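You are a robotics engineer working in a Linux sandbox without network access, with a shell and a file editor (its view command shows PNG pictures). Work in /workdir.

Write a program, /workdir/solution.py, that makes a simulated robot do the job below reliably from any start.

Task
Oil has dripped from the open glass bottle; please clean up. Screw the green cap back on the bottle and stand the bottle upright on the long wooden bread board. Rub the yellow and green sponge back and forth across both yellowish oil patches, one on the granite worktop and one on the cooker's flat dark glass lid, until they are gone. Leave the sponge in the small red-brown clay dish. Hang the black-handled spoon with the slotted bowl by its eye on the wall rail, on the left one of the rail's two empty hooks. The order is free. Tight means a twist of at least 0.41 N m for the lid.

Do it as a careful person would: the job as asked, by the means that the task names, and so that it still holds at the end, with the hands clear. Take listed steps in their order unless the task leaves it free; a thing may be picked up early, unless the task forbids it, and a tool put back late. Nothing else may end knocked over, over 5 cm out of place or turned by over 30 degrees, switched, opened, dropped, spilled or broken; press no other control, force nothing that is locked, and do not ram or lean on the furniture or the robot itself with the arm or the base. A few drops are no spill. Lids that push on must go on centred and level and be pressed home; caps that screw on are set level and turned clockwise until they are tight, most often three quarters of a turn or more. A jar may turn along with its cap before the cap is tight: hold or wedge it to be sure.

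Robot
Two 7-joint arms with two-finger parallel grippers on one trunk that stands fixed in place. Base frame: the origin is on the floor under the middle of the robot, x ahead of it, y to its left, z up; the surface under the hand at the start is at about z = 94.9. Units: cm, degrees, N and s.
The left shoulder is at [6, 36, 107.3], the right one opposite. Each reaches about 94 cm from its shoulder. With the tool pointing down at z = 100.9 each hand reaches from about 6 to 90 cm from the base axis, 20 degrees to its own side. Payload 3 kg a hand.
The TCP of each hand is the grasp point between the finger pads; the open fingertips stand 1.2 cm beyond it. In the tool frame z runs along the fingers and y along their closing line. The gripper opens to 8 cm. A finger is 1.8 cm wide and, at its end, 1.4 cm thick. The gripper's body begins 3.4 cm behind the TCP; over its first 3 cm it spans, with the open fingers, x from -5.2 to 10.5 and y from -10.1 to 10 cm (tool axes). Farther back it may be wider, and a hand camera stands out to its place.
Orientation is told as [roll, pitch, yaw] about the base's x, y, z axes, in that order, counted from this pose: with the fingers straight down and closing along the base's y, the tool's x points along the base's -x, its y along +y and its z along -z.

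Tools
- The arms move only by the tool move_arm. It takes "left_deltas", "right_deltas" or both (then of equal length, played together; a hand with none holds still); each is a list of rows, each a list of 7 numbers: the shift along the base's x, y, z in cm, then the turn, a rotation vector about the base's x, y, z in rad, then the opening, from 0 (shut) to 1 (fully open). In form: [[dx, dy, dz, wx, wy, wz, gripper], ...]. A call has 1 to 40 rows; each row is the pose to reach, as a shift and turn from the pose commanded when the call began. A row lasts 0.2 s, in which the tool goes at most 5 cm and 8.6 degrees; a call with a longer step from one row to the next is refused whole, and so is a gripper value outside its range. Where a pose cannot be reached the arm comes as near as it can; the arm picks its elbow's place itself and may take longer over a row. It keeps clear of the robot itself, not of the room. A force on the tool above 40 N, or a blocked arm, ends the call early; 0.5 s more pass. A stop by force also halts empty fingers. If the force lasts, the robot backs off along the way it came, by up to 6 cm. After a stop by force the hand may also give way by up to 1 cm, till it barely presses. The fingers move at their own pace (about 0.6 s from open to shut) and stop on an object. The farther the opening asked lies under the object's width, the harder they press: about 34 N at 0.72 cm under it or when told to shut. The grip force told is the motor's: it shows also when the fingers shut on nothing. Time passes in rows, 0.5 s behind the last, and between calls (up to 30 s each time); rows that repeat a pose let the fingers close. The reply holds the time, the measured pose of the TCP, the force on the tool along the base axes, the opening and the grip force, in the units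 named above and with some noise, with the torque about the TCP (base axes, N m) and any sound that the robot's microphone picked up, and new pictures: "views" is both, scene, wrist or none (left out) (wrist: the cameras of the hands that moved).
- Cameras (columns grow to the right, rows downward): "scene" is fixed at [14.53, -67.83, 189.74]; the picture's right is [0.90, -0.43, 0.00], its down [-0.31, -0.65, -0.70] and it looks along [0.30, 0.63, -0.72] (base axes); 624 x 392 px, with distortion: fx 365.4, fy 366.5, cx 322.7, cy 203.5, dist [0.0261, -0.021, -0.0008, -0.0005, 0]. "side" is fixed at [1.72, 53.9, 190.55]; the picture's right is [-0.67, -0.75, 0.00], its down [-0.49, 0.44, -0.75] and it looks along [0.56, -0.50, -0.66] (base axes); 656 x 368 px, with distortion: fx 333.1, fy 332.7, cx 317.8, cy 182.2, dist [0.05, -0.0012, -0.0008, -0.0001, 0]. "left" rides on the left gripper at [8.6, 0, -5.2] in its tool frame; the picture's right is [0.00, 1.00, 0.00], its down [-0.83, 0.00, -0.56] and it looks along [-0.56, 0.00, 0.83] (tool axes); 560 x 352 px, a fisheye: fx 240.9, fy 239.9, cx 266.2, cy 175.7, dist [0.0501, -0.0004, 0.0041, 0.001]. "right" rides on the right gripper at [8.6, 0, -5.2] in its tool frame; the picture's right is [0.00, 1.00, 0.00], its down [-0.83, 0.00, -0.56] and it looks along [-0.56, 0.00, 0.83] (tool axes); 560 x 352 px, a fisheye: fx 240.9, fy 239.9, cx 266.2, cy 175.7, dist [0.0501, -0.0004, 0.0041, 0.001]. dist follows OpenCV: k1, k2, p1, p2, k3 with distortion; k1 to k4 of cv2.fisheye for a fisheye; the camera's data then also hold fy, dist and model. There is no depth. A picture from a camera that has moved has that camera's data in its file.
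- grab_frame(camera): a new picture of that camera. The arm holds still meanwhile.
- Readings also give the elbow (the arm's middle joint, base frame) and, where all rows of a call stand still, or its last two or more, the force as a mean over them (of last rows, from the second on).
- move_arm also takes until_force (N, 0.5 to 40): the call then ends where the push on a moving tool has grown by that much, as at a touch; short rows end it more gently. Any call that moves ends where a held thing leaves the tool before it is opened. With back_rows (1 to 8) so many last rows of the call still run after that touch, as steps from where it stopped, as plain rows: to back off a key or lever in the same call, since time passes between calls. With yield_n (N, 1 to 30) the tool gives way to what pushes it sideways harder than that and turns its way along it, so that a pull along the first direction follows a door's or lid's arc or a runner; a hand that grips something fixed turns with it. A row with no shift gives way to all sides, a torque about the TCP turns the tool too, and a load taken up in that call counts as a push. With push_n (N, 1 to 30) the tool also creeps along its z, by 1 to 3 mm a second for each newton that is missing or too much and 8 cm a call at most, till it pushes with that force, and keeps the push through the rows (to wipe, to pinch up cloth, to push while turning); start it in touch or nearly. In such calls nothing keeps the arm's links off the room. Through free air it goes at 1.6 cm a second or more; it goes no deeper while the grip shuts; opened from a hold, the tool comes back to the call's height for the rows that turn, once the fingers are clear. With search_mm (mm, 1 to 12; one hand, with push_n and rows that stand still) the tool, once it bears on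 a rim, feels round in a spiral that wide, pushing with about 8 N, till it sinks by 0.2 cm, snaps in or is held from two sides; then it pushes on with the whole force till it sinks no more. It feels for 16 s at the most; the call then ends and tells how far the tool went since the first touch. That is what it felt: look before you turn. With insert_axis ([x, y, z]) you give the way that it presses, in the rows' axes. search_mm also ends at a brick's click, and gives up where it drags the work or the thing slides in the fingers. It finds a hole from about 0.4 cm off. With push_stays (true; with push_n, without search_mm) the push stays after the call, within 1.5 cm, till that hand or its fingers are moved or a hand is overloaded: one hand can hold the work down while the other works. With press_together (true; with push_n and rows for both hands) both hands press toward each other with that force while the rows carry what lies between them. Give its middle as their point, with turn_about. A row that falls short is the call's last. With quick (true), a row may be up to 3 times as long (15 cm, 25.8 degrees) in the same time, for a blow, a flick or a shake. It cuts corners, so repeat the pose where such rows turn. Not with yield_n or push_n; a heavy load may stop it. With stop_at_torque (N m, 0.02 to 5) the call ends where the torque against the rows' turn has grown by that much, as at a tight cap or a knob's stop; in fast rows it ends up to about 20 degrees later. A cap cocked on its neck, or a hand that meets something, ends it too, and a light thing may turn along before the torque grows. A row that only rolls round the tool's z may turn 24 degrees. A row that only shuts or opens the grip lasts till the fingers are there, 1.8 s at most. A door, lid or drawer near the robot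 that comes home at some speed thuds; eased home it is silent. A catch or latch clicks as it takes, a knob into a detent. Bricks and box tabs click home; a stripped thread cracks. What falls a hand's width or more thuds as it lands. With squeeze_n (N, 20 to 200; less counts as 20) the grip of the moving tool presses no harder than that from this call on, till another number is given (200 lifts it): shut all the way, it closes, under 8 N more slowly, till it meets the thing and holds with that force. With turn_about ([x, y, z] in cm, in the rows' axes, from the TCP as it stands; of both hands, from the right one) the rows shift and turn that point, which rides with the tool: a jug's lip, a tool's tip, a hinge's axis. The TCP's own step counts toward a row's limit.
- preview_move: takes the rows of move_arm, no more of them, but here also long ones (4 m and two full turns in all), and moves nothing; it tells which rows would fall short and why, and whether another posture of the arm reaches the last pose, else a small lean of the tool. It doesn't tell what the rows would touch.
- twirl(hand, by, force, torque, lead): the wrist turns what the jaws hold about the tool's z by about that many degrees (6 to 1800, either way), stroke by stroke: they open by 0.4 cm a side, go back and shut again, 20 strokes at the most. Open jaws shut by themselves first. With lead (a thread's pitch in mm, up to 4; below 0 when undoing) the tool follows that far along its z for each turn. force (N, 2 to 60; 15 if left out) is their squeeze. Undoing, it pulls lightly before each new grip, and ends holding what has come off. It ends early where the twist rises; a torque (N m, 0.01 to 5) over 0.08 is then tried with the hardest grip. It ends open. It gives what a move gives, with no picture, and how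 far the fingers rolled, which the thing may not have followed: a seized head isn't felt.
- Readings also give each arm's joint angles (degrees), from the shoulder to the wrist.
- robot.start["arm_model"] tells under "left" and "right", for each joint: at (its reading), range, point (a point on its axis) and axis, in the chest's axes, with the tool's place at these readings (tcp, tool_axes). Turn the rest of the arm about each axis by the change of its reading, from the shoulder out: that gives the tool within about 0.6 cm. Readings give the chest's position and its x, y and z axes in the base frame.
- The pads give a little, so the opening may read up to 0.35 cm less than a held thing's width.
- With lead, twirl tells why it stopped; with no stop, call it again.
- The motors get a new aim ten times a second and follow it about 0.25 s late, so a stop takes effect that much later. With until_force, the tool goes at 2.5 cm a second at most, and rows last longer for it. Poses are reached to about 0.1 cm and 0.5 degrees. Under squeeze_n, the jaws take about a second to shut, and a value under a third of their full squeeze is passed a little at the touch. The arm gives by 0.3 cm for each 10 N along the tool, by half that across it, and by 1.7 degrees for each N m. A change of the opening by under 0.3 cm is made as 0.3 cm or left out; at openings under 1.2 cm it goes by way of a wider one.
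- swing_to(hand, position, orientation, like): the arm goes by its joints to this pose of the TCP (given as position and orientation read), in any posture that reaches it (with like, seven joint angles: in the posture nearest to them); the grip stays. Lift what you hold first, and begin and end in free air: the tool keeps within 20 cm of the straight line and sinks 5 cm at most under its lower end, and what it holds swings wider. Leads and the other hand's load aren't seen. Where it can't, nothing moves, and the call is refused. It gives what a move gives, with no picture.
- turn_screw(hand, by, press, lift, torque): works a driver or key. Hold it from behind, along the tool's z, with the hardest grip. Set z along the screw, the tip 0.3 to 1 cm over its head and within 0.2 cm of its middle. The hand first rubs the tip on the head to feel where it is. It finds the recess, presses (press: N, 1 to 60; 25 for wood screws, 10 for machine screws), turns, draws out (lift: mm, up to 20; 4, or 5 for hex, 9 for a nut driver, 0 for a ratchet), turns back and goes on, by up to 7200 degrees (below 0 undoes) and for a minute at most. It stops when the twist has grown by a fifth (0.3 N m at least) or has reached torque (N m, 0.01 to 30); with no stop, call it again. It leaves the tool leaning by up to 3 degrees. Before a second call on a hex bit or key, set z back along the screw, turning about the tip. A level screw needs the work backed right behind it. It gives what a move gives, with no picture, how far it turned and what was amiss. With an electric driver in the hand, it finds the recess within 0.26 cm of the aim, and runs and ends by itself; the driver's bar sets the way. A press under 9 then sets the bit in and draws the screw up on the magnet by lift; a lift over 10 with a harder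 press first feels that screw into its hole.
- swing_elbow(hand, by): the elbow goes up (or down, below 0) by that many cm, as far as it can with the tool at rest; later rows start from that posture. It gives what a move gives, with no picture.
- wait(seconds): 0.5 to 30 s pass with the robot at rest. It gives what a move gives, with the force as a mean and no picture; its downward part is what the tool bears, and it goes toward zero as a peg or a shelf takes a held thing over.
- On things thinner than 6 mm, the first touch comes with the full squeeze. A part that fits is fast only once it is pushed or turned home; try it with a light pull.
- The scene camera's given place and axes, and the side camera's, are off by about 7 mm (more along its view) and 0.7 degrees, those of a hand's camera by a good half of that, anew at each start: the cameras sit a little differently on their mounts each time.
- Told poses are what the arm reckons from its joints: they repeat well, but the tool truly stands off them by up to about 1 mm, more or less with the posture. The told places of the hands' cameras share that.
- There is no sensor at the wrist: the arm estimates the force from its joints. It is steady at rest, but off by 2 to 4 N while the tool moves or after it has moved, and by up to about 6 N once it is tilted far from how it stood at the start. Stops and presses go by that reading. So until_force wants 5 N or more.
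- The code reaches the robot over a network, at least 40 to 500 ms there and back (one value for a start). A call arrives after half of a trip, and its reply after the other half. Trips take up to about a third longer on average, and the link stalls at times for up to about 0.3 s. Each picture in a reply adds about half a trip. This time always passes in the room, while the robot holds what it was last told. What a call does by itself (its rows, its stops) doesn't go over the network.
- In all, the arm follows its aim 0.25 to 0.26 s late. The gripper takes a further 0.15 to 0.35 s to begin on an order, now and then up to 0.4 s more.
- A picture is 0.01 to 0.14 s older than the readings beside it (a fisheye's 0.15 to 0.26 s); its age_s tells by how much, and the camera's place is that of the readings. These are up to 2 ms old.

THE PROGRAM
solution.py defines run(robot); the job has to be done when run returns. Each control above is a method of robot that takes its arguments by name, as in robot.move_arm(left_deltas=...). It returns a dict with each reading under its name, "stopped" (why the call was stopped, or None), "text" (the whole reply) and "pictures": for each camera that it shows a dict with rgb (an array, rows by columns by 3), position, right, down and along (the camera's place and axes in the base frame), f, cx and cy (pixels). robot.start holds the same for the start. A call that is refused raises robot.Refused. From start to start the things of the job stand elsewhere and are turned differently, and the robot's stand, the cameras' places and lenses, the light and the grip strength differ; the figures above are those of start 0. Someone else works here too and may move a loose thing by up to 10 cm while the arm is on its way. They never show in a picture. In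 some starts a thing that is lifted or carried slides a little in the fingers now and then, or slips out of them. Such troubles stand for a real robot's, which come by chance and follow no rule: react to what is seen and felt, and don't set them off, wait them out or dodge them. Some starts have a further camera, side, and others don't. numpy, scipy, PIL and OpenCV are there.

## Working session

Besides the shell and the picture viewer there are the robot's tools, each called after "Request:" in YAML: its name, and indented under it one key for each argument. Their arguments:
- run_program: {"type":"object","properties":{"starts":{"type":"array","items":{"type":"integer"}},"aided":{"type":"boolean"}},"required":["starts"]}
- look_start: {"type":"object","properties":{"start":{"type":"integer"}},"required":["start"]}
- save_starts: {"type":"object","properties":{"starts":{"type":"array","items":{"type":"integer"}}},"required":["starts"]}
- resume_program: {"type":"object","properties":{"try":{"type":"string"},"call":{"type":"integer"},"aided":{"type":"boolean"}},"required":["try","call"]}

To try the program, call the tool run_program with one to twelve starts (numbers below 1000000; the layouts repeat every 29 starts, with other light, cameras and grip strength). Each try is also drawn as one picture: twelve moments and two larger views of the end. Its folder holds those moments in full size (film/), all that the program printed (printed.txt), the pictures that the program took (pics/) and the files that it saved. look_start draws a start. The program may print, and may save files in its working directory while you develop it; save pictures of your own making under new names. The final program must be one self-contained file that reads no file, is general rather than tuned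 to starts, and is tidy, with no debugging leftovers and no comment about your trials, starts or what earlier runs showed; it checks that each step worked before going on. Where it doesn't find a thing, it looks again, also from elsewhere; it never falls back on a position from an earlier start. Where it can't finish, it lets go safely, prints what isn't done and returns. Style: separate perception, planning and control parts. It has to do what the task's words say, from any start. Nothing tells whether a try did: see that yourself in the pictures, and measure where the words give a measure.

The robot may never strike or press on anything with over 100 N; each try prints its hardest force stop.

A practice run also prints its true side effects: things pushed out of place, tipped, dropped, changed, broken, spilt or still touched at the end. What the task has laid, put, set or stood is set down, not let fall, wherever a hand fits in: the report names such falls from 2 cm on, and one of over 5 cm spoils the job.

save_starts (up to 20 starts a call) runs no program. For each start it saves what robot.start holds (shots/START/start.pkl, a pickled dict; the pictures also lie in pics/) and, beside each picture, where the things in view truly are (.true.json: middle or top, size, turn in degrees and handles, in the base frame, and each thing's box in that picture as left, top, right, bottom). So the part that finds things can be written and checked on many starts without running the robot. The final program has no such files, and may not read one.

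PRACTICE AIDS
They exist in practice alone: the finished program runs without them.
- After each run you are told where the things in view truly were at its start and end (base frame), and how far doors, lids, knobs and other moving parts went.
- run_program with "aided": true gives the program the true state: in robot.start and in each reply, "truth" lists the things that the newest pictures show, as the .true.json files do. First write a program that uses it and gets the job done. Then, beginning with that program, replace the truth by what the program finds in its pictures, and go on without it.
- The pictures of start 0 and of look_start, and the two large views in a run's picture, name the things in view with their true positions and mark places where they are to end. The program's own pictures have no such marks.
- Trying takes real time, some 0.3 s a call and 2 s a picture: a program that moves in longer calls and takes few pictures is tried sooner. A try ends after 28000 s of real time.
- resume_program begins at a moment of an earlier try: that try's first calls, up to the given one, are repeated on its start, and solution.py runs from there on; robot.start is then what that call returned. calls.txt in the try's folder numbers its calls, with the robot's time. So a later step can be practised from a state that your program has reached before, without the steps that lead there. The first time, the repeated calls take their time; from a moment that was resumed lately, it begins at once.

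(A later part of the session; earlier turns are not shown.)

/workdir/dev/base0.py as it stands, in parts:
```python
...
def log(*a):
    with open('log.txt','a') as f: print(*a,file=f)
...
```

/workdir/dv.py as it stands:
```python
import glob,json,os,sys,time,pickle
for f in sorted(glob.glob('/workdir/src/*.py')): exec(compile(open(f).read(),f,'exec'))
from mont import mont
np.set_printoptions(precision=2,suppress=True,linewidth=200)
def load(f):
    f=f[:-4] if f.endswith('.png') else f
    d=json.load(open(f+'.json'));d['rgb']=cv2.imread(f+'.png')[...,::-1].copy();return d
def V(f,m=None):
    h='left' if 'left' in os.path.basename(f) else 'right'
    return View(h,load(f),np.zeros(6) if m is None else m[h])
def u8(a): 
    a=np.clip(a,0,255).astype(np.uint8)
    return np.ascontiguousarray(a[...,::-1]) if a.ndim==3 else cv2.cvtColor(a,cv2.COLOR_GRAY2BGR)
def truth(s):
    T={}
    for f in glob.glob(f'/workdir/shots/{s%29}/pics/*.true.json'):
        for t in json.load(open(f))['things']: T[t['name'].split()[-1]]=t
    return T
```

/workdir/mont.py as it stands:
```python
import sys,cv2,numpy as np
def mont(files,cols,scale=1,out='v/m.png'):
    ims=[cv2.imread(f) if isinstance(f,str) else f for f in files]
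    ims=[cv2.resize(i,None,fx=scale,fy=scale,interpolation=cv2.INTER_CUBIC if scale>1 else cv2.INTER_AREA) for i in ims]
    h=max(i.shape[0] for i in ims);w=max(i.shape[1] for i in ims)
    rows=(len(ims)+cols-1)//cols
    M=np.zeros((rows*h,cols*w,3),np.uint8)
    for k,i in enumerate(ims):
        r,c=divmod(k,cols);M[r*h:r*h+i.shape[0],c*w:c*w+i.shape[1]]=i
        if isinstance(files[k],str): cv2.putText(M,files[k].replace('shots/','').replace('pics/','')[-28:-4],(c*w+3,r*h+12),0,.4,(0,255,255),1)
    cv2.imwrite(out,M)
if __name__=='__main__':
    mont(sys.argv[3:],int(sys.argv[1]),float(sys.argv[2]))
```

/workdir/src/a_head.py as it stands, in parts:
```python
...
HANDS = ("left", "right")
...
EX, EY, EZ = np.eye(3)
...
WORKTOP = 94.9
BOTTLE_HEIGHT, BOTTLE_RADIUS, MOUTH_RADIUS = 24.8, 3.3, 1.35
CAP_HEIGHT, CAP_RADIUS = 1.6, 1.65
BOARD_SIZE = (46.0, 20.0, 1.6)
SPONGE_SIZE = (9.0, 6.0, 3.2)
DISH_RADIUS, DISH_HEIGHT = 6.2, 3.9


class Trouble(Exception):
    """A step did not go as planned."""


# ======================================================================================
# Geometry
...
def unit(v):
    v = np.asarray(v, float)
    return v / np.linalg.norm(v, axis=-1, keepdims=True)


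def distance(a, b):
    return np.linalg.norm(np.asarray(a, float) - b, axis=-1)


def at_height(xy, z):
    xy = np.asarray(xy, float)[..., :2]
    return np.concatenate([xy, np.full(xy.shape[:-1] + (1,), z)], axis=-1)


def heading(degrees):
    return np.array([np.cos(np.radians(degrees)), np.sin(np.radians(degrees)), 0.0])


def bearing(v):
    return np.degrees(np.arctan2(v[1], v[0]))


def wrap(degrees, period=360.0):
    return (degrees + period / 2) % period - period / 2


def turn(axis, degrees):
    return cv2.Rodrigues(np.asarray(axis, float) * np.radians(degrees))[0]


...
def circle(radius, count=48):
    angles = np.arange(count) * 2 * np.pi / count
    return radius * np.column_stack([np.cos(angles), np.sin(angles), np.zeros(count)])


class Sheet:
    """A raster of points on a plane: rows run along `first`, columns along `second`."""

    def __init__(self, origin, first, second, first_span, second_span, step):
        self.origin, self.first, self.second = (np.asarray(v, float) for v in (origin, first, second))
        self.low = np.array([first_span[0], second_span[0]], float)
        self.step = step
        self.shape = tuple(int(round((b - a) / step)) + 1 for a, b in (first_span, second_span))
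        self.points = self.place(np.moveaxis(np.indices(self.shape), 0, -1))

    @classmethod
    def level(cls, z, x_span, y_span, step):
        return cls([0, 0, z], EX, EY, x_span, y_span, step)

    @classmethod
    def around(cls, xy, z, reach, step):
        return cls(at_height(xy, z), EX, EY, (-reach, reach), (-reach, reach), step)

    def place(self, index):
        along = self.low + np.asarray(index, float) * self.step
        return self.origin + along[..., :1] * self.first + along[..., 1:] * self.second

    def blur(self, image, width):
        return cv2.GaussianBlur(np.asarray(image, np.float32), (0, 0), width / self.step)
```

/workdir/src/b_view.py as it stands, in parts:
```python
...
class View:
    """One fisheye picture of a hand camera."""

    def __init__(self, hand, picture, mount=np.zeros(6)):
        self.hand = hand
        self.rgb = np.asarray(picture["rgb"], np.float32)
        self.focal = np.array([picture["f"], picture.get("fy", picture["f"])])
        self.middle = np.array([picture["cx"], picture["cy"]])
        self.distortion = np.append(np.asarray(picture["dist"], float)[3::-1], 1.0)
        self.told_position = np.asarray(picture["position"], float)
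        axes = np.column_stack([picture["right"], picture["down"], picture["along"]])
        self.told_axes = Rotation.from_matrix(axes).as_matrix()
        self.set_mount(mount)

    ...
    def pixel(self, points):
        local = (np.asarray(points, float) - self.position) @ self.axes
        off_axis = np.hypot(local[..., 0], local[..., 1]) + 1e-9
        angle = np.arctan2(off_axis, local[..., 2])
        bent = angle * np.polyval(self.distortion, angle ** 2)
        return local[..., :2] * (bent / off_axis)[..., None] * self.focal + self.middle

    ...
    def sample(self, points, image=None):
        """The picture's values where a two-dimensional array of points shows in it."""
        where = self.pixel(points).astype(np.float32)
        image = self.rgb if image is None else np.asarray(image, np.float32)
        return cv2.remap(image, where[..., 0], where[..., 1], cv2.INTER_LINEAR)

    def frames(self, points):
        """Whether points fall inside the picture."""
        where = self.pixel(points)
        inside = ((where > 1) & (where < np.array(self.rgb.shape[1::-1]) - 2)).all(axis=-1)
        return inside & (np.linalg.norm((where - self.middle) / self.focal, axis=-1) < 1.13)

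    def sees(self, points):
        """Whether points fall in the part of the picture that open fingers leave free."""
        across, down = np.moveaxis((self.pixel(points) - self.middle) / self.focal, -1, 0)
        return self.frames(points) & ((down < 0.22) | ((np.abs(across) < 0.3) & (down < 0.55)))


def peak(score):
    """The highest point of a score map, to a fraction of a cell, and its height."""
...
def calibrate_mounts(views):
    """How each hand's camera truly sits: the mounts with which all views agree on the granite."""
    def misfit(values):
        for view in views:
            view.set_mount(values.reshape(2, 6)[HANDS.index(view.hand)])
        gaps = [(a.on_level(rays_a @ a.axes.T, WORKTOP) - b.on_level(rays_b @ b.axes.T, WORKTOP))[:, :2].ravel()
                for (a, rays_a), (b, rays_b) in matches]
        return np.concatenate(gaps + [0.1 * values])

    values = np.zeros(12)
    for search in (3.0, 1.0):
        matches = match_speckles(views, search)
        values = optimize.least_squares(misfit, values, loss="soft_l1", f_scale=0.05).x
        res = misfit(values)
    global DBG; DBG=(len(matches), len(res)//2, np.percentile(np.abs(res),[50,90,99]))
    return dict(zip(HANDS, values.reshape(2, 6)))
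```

View /workdir/v/m.png

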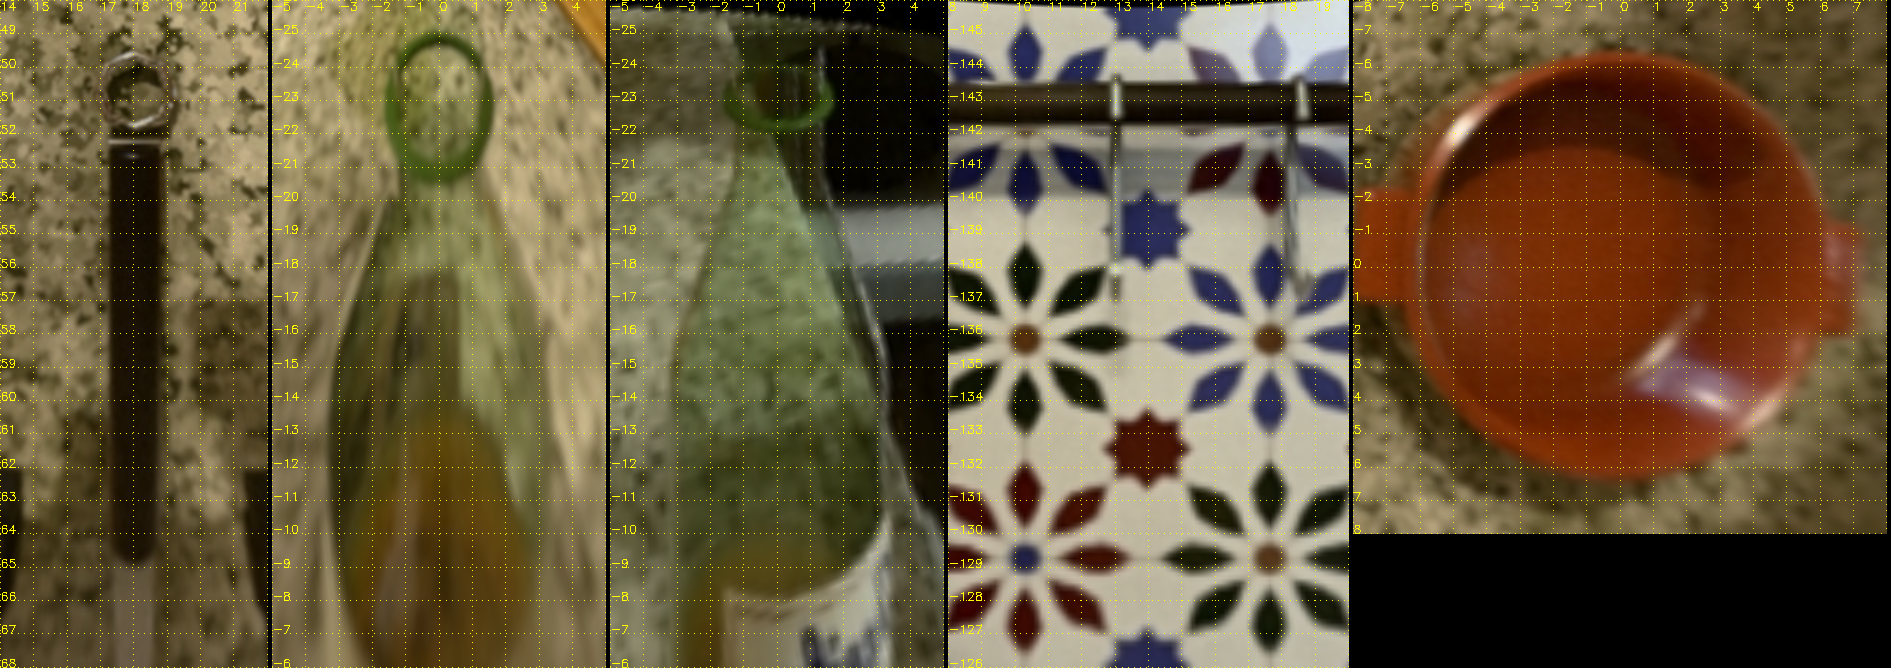

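```bash
cd /workdir && python3 - <<'E'
s=open('src/a_head.py').read()
s=s.replace('''BOTTLE_HEIGHT, BOTTLE_RADIUS, MOUTH_RADIUS = 24.8, 3.3, 1.35
''','''BOTTLE_HEIGHT, BOTTLE_RADIUS, COLLAR_HEIGHT = 24.8, 3.3, 23.0
''').replace('''DISH_RADIUS, DISH_HEIGHT = 6.2, 3.9
''','''DISH_RADIUS, DISH_HEIGHT = 6.2, 3.9
HANDLE_SIZE = (12.0, 1.6, 0.5)
HANDLE_LEVEL = WORKTOP + 0.8
EYE_TO_HANDLE, EYE_TO_BOWL_END, BOWL_RADIUS = 1.55, 33.0, 3.5
RAIL_RADIUS = 0.6
HOOK_TIP, HOOK_CROOK = np.array([-2.7, 0.0, -4.6]), np.array([-0.8, 0.0, -5.6])  # from the rail's axis
BOARD_TOP = WORKTOP + BOARD_SIZE[2]
''').replace('''class Sheet:''','''def cylinder(foot, radius, height, axes=np.eye(3)):
    rim = circle(radius, 32)
    return np.vstack([rim, rim + height * EZ]) @ axes.T + foot


def box(centre, size, axes):
    return np.array(list(itertools.product((-0.5, 0.5), repeat=3))) * size @ axes.T + centre


@dataclass
class Thing:
    """Where something lies: its middle and the direction of its length."""
    centre: np.ndarray
    yaw: float = 0.0


class Sheet:''')
s=s.replace('''        return cv2.GaussianBlur(np.asarray(image, np.float32), (0, 0), width / self.step)
''','''        return cv2.GaussianBlur(np.asarray(image, np.float32), (0, 0), width / self.step)

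    def annulus(self, inner, outer):
        span = np.arange(-int(outer / self.step) - 1, int(outer / self.step) + 2)
        radius = np.hypot(*np.meshgrid(span, span))
        cover = np.minimum(outer / self.step - radius, radius - inner / self.step if inner else 1.0)
        return np.clip(cover + 0.5, 0, 1).astype(np.float32)

    def ring_mean(self, image, inner, outer):
        kernel = self.annulus(inner, outer)
        return cv2.filter2D(np.asarray(image, np.float32), -1, kernel / kernel.sum(), borderType=cv2.BORDER_CONSTANT)

    def blobs(self, mask, thinnest):
        """The points of each connected part of a mask, without slivers, the largest part first."""
        kernel = (self.annulus(0, thinnest / 2) > 0.5).astype(np.uint8)
        labels, count = ndimage.label(cv2.morphologyEx(mask.astype(np.uint8), cv2.MORPH_OPEN, kernel))
        return sorted((self.points[labels == n + 1] for n in range(count)), key=len, reverse=True)
''')
open('src/a_head.py','w').write(s)
s=open('src/b_view.py').read()
s=s.replace('''    def __init__(self, hand, picture, mount=np.zeros(6)):
        self.hand = hand
        self.rgb = np.asarray(picture["rgb"], np.float32)''','''    def __init__(self, hand, picture, mount=np.zeros(6), balance=np.ones(3)):
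        self.hand = hand
        self.rgb = np.asarray(picture["rgb"] * balance, np.float32)''')
s=s.replace('''        res = misfit(values)
    global DBG; DBG=(len(matches), len(res)//2, np.percentile(np.abs(res),[50,90,99]))
    return dict(zip(HANDS, values.reshape(2, 6)))
''','''        misfit(values)
    return dict(zip(HANDS, values.reshape(2, 6)))


def calibrate_balance(views):
    """The gains of red, green and blue with which the granite looks grey in these views."""
    points = Sheet.level(WORKTOP, (32, 58), (-20, 30), 0.5).points
    colours = np.vstack([view.sample(points)[view.sees(points)] for view in views]) + 1
    return np.median(colours[:, 1:2] / colours, axis=0)
''')
open('src/b_view.py','w').write(s)
E
cat > src/c_find.py <<'E'
# ======================================================================================
# Perception: colours and outlines
# ======================================================================================

def greenness(rgb):
    return np.log((rgb[..., 1] + 8) / (rgb[..., 0] + 8))


def yellowness(rgb):
    return np.log((rgb[..., 1] + 8) / (rgb[..., 2] + 8))


def above(values, threshold, softness):
    return np.clip((values - threshold) / softness, -1, 1)


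def cap_colour(rgb):
    """Like the other colour tests: 1 where the colour is the thing's, -1 where it is not."""
    green = greenness(rgb)
    return np.minimum.reduce([above(green, 0.13, 0.06), -above(green, 0.58, 0.06), above(yellowness(rgb), 0.45, 0.15)])


def scourer_colour(rgb):
    return above(greenness(rgb), 0.45, 0.1)


def dish_colour(rgb):
    return -above(greenness(rgb), -0.45, 0.1)


def board_colour(rgb):
    green = greenness(rgb)
    return np.minimum.reduce([above(green, -0.48, 0.05), -above(green, -0.11, 0.05),
                              above(yellowness(rgb), 0.4, 0.1), above(rgb[..., 1], 45, 8)])


def darkness(image, inside, outside):
    """Like a colour test, for a dark thing whose level and whose surroundings' level are known."""
    contrast = max(outside - inside, 10.0)
    return -above(image, inside + 0.4 * contrast, 0.2 * contrast)


def mosaic(views, sheet):
    """What a plane looks like, by the median of the views, and where any of them sees it."""
    colours = np.array([view.sample(sheet.points) for view in views])
    seen = np.array([view.sees(sheet.points) for view in views])
    colours[~seen] = np.inf
    colours.sort(axis=0)
    count = seen.sum(axis=0)[None, ..., None]
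    middle = sum(np.take_along_axis(colours, index, 0)[0] for index in (np.maximum(count - 1, 0) // 2, count // 2)) / 2
    return np.where(count[0] > 0, middle, 110).astype(np.float32), seen.any(axis=0)


def work_area(z, step=0.25):
    return Sheet.level(z, (18, 92), (-75, 68), step)


def rectangle(points):
    """The smallest rectangle round level points: the thing, its length and its width."""
    centre, (a, b), angle = cv2.minAreaRect(np.ascontiguousarray(points[:, :2], np.float32))
    return Thing(at_height(centre, points[0, 2]), wrap(angle if a >= b else angle + 90, 180)), max(a, b), min(a, b)


def outline(view, corners):
    """The outline in a view, in pixels, of the convex body that has these corners."""
    rays = unit(corners - view.position)
    axis = unit(rays.mean(axis=0))
    across = unit(np.cross(axis, view.axes[:, 1]))
    flat = rays @ np.column_stack([across, np.cross(axis, across)]) / (rays @ axis)[:, None]
    hull = rays[cv2.convexHull(flat.astype(np.float32), returnPoints=False).ravel()]
    shares = np.linspace(0, 1, 320 // len(corners), endpoint=False)[:, None]
    between = hull[:, None] * (1 - shares) + np.roll(hull, -1, axis=0)[:, None] * shares
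    return view.pixel(view.position + between.reshape(-1, 3))


def fit_outline(view, evidence, body, guess, steps):
    """The values for which body(values) covers the most evidence, and the mean evidence that it covers."""
    row_sums = np.cumsum(np.pad(evidence.astype(float), 1), axis=1)

    def cover(values):
        edge = outline(view, body(values))
        following = np.roll(edge, -1, axis=0)
        column, row = ((edge + following) / 2).T
        rise = following[:, 1] - edge[:, 1]
        area = column @ rise
        total = ndimage.map_coordinates(row_sums, [row + 1, column + 0.5], order=1, mode="nearest") @ rise
        return total * np.sign(area), abs(area)

    values = np.asarray(guess, float)
    for scale in (1.0, -0.3):
        simplex = np.vstack([values, values + scale * np.diag(steps)])
        options = {"initial_simplex": simplex, "xatol": 0.01, "fatol": 0.5, "maxfev": 250}
        values = optimize.minimize(lambda v: -cover(v)[0], values, method="Nelder-Mead", options=options).x
    total, area = cover(values)
    return values, total / max(area, 1.0)


def nearest_view(views, corners):
    """The closest view that shows all these points."""
    showing = [view for view in views if view.sees(corners).all()]
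    return min(showing, key=lambda view: distance(view.position, corners.mean(axis=0)), default=None)


def settle(views, thing, body, colour):
    """Make a rough find exact in the closest view; None if its outline isn't there."""
    view = nearest_view(views, body(thing))
    if view is None:
        return None

    def moved(values):
        return Thing(thing.centre + at_height(values, 0), thing.yaw + values[2])

    values, quality = fit_outline(view, colour(view), lambda v: body(moved(v)), np.zeros(3), (0.4, 0.4, 3.0))
    return moved(values) if quality > 0.4 and np.hypot(*values[:2]) < 2.5 else None


# ======================================================================================
# Perception: the things of the job
# ======================================================================================

def collar_score(view, sheet):
    green = np.clip(view.sample(sheet.points, greenness(view.rgb)), 0.0, 0.3) * view.frames(sheet.points)
    beside = np.maximum(sheet.ring_mean(green, 0.4, 1.05), sheet.ring_mean(green, 1.95, 2.5))
    return sheet.ring_mean(green, 1.3, 1.7) - beside


def find_bottle(views, foot_level=WORKTOP, near=None):
    """The foot of the open bottle, by the green collar under its mouth."""
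    z = foot_level + COLLAR_HEIGHT
    sheet = work_area(z, 0.2) if near is None else Sheet.around(near, z, 5, 0.1)
    seen = np.array([view.sees(sheet.points) for view in views])
    scores = np.array([collar_score(view, sheet) for view in views]) * seen
    place, score = peak(scores.sum(axis=0) / np.maximum(seen.sum(axis=0), min(len(views), 3)))
    showing = [view for view in views if view.sees(sheet.place(place))]
    if score < 0.04 or not showing:
        return None
    sheet = Sheet.around(sheet.place(place), z, 3.2, 0.05)
    place, _ = peak(sum(collar_score(view, sheet) for view in showing))
    return Thing(at_height(sheet.place(place), foot_level))


def find_cap(views):
    for level in (WORKTOP, BOARD_TOP):
        sheet = work_area(level + CAP_HEIGHT / 2)
        colours, _ = mosaic(views, sheet)
        for points in sheet.blobs(cap_colour(colours) > 0, 1.5):
            cap, length, _ = rectangle(points)
            around = np.abs(distance(sheet.points, cap.centre) - 2.8) < 0.4
            on_board = (board_colour(colours[around]) > 0).mean() > 0.55
            if 2.3 < length < 5.5 and on_board == (level == BOARD_TOP):
                cap = settle(views, cap, lambda c: cylinder(at_height(c.centre, level), CAP_RADIUS, CAP_HEIGHT),
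                             lambda view: cap_colour(view.rgb))
                if cap:
                    return cap
    return None


def find_sponge(views, level=WORKTOP):
    """The sponge, by the green scourer on top of it."""
    scourer = (*SPONGE_SIZE[:2], 0.7)
    sheet = work_area(level + SPONGE_SIZE[2] - scourer[2] / 2)
    for points in sheet.blobs(scourer_colour(mosaic(views, sheet)[0]) > 0, 2.0):
        sponge, length, width = rectangle(points)
        if 7 < length < 12 and 4.5 < width < 8.5:
            sponge = settle(views, sponge, lambda s: box(s.centre, scourer, turn(EZ, s.yaw)),
                            lambda view: scourer_colour(view.rgb))
            if sponge:
                return Thing(at_height(sponge.centre, level + SPONGE_SIZE[2] / 2), sponge.yaw)
    return None


def find_dish(views):
    sheet = work_area(WORKTOP + DISH_HEIGHT - 0.3)
    colours, _ = mosaic(views, sheet)
    shape = np.vstack([circle(DISH_RADIUS, 32), circle(DISH_RADIUS - 0.9, 32) - (DISH_HEIGHT - 0.3) * EZ])
    for points in sheet.blobs(ndimage.binary_fill_holes((dish_colour(colours) > 0) & (colours[..., 0] > 40)), 7.0):
        dish, length, width = rectangle(points)
        if width > 10 and length < 18:
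            dish = settle(views, dish, lambda d: shape + d.centre, lambda view: dish_colour(view.rgb))
            if dish:
                return dish
    return None


def find_board(views):
    sheet = work_area(BOARD_TOP - 0.3)
    wood = ndimage.binary_fill_holes(sheet.blur(board_colour(mosaic(views, sheet)[0]), 0.4) > 0)
    for points in sheet.blobs(wood, 8.0):
        board, length, width = rectangle(points)
        if abs(length - BOARD_SIZE[0]) < 4 and abs(width - BOARD_SIZE[1]) < 3:
            return board
    return None


def handle_corners(spoon):
    return box(spoon.centre, HANDLE_SIZE, turn(EZ, spoon.yaw))


def handle_darkness(view, middle_line, across):
    """Evidence for the black handle, scaled by its own level and the level beside it."""
    image = view.rgb.max(axis=-1)
    inside = np.median(view.sample(middle_line[None], image))
    outside = np.percentile(view.sample(np.array([middle_line + k * across for k in (-2.2, -1.6, 1.6, 2.2)]), image), 60)
    return darkness(image, inside, outside) if inside < 0.6 * outside else -np.ones_like(image)


def speckle_along(view, start, direction):
    """How much the brightness changes along the strip where the spoon's smooth steel shaft would lie."""
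    strip = Sheet(start, direction, np.cross(EZ, direction), (7.0, 15.0), (-0.2, 0.2), 0.1)
    if not view.frames(strip.points).all():
        return None
    level = np.log(view.sample(strip.points).mean(axis=(1, 2)) + 8)
    return np.median(np.abs(level[4:] - level[:-4]))


def find_spoon(views, known=None):
    """The middle of the spoon's handle, and the direction from there to its bowl."""
    sheet = work_area(HANDLE_LEVEL, 0.2)
    colours, _ = mosaic(views, sheet)
    level = sheet.blur(colours.max(axis=-1), 0.15)
    bridged = cv2.morphologyEx(sheet.blur(level, 0.3), cv2.MORPH_CLOSE, (sheet.annulus(0, 2.0) > 0.5).astype(np.uint8))
    for points in sheet.blobs((level < 0.47 * bridged) & (bridged > 35), 0.8):
        spoon, length, width = rectangle(points)
        if not (10 < length < 15.5 and width < 3.0):
            continue
        along, across = heading(spoon.yaw), heading(spoon.yaw + 90)
        line = spoon.centre + np.linspace(-4, 4, 40)[:, None] * along
        spoon = settle(views, spoon, handle_corners, lambda view: handle_darkness(view, line, across))
        if spoon is None:
            continue
        if known and abs(wrap(spoon.yaw - known.yaw, 180)) < 45:
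            return Thing(spoon.centre, known.yaw + wrap(spoon.yaw - known.yaw, 180))
        ends = [[speckle_along(view, spoon.centre, way * along) for way in (1, -1)] for view in views]
        ends = [pair for pair in ends if None not in pair]
        if ends:
            ahead, behind = np.median(ends, axis=0)
            return Thing(spoon.centre, wrap(spoon.yaw + (0 if ahead < behind else 180)))
    return None


def oil_contrast(views, sheet, on_lid):
    """How much more like oil a surface looks than it does round about: 1 is a patch's full strength."""
    colours, seen = mosaic(views, sheet)
    colours = sheet.blur(colours, 0.2 if on_lid else 0.45)
    if on_lid:
        oily = (colours[..., 1] - 0.3 * colours[..., 0] - 0.45 * colours[..., 2]) / 8
        surface = colours[..., 1] < 80
    else:
        oily = yellowness(colours) / 0.2
        surface = (np.abs(greenness(colours)) < 0.1) & (np.abs(oily - 0.5) < 1.5) & (colours[..., 1] > 45)
    surface = ndimage.minimum_filter(surface & seen, int(1.6 / sheet.step))
    share = sheet.ring_mean(surface, 6.0, 9.0)
    background = sheet.ring_mean(oily * surface, 6.0, 9.0) / np.maximum(share, 0.01)
    return oily, background, surface, share


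def find_patch(views, on_lid):
    """The points of the oil patch on the granite or on the cooker's lid."""
    sheet = work_area(WORKTOP)
    oily, background, surface, share = oil_contrast(views, sheet, on_lid)
    whole = (sheet.ring_mean(surface, 0, 3.0) > 0.9) & (share > 0.5)
    core = cv2.erode(sheet.blur(oily, 0.4), (sheet.annulus(0, 2.0) > 0.5).astype(np.uint8))
    place, strength = peak((core - background) * whole)
    cell = tuple(np.round(place).astype(int))
    global DBG; DBG=((core - background) * whole,strength,oily)
    if strength < 0.3:
        return None
    threshold = (sheet.ring_mean(oily, 0, 2.0)[cell] + background[cell]) / 2
    middle = sheet.place(place)
    parts = sheet.blobs((oily > threshold) & surface & (distance(sheet.points, middle) < 8), 1.2)
    return min(parts, key=lambda points: distance(points, middle).min(), default=None)


E
cat >> dv.py <<'E'
def survey(d,pat='00[0-6]'):
    fs=sorted(glob.glob(f'{d}/pics/{pat}_[lr]*.png'));c=f'{d}/cal.pkl'.replace('/','_');c='v/'+c
    if os.path.exists(c): m,bal=pickle.load(open(c,'rb'))
    else:
        vs=[V(f) for f in fs];m=calibrate_mounts(vs) if len(vs)>2 else {h:np.zeros(6) for h in HANDS};bal={h:calibrate_balance([v for v in vs if v.hand==h]) for h in HANDS};pickle.dump((m,bal),open(c,'wb'))
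    def mk(f):
        f=f if '/' in f else f'{d}/pics/{f}'
        h='left' if 'left' in os.path.basename(f) else 'right';return View(h,load(f),m[h],bal[h])
    return [mk(f) for f in fs],mk
E
cat > t7.py <<'E'
import dv
from dv import *
def err(th,c,yaw=None,per=180):
    if th is None:return 'NONE'
    return str((th.centre[:2]-np.array(c[:2])).round(2))+('' if yaw is None else '%.1f'%wrap(th.yaw-yaw,per))
def test(vs,s,ims):
    T=truth(s);o=np.array(T['6']['top'])-[84.8,-13,137.1];t=time.time()
    c=np.array(T['sponge']['corners'])[:,:2];e=max(c[1]-c[0],c[2]-c[1],key=np.linalg.norm)
    out=[s,'bot',err(find_bottle(vs),T['bottle']['centre']),'cap',err(find_cap(vs),o+[52,-15,0]),'spg',err(find_sponge(vs),T['sponge']['centre'],bearing(e)),'dish',err(find_dish(vs),T['dish']['centre']),'brd',err(find_board(vs),T['board']['centre'],T['board']['yaw']),'spn',err(find_spoon(vs),np.array(T['spoon']['centre'])-[8.25,0,0],0,360)]
    for l in(0,1):
        p=find_patch(vs,l);out+=['p',None if p is None else np.r_[p.mean(0)[:2]-o[:2],np.ptp(p,axis=0)[:2]].round(0),'%.2f'%dv.DBG[1]]
        ims.append(u8(dv.DBG[0]*200+50))
    ims.append(u8(mosaic(vs,work_area(WORKTOP))[0]))
    print(*out,'%.1fs'%(time.time()-t))
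if __name__=='__main__':
    ims=[]
    for s in(0,1,5,9,17,25): test(survey(f'runs/004_start{s}')[0],s,ims)
    mont(ims[:12],3,1)
E
python3 t7.py
```

```text
0 bot [-0.04 -0.  ] cap [0.01 0.04] spg [0.  0.1]0.6 dish [-0.01  0.19] brd [-0.15  0.  ]0.0 spn [ 0.33 -0.01]0.3 p [ 40. -10.   9.  10.] 0.96 p [ 50. -47.   6.   8.] 1.14 5.7s
1 bot [ 0.02 -0.09] cap [ 0.02 -0.01] spg [-0.05  0.03]0.5 dish NONE brd [-0.02 -0.16]-0.4 spn [-0.14  0.03]0.4 p [ 40. -10.   6.   8.] 1.14 p [ 50. -47.   6.   9.] 1.13 5.1s
5 bot [ 0.15 -0.05] cap [ 0.12 -0.01] spg [ 0.09 -0.02]0.0 dish [0.25 0.19] brd [0.02 0.09]-0.5 spn [-0.15 -0.1 ]0.3 p [ 40. -10.   9.  10.] 0.96 p [ 50. -47.   6.   8.] 1.38 5.4s
9 bot [-0.02 -0.14] cap [ 0.04 -0.08] spg [-0.01 -0.19]-0.2 dish [-0.26  0.  ] brd [-0.07 -0.15]-0.2 spn [-0.34 -0.08]0.4 p [ 40. -10.   6.   8.] 1.21 p [ 54. -28.   6.  11.] 3.42 5.7s
17 bot [0.19 0.07] cap [ 0.04 -0.01] spg [-0.08  0.03]-0.6 dish [0.08 0.44] brd [-0.07 -0.  ]0.0 spn [0.07 0.06]0.5 p [ 40. -10.   6.   8.] 1.33 p [ 50. -47.   6.   9.] 1.15 5.4s
25 bot [0.07 0.12] cap [0.11 0.12] spg [0.08 0.13]0.4 dish [0.07 0.28] brd [-0.21 -0.  ]0.1 spn [-0.12  0.17]0.6 p [ 40. -10.   6.   8.] 1.27 p [ 50. -47.   6.   9.] 1.05 5.9s
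```

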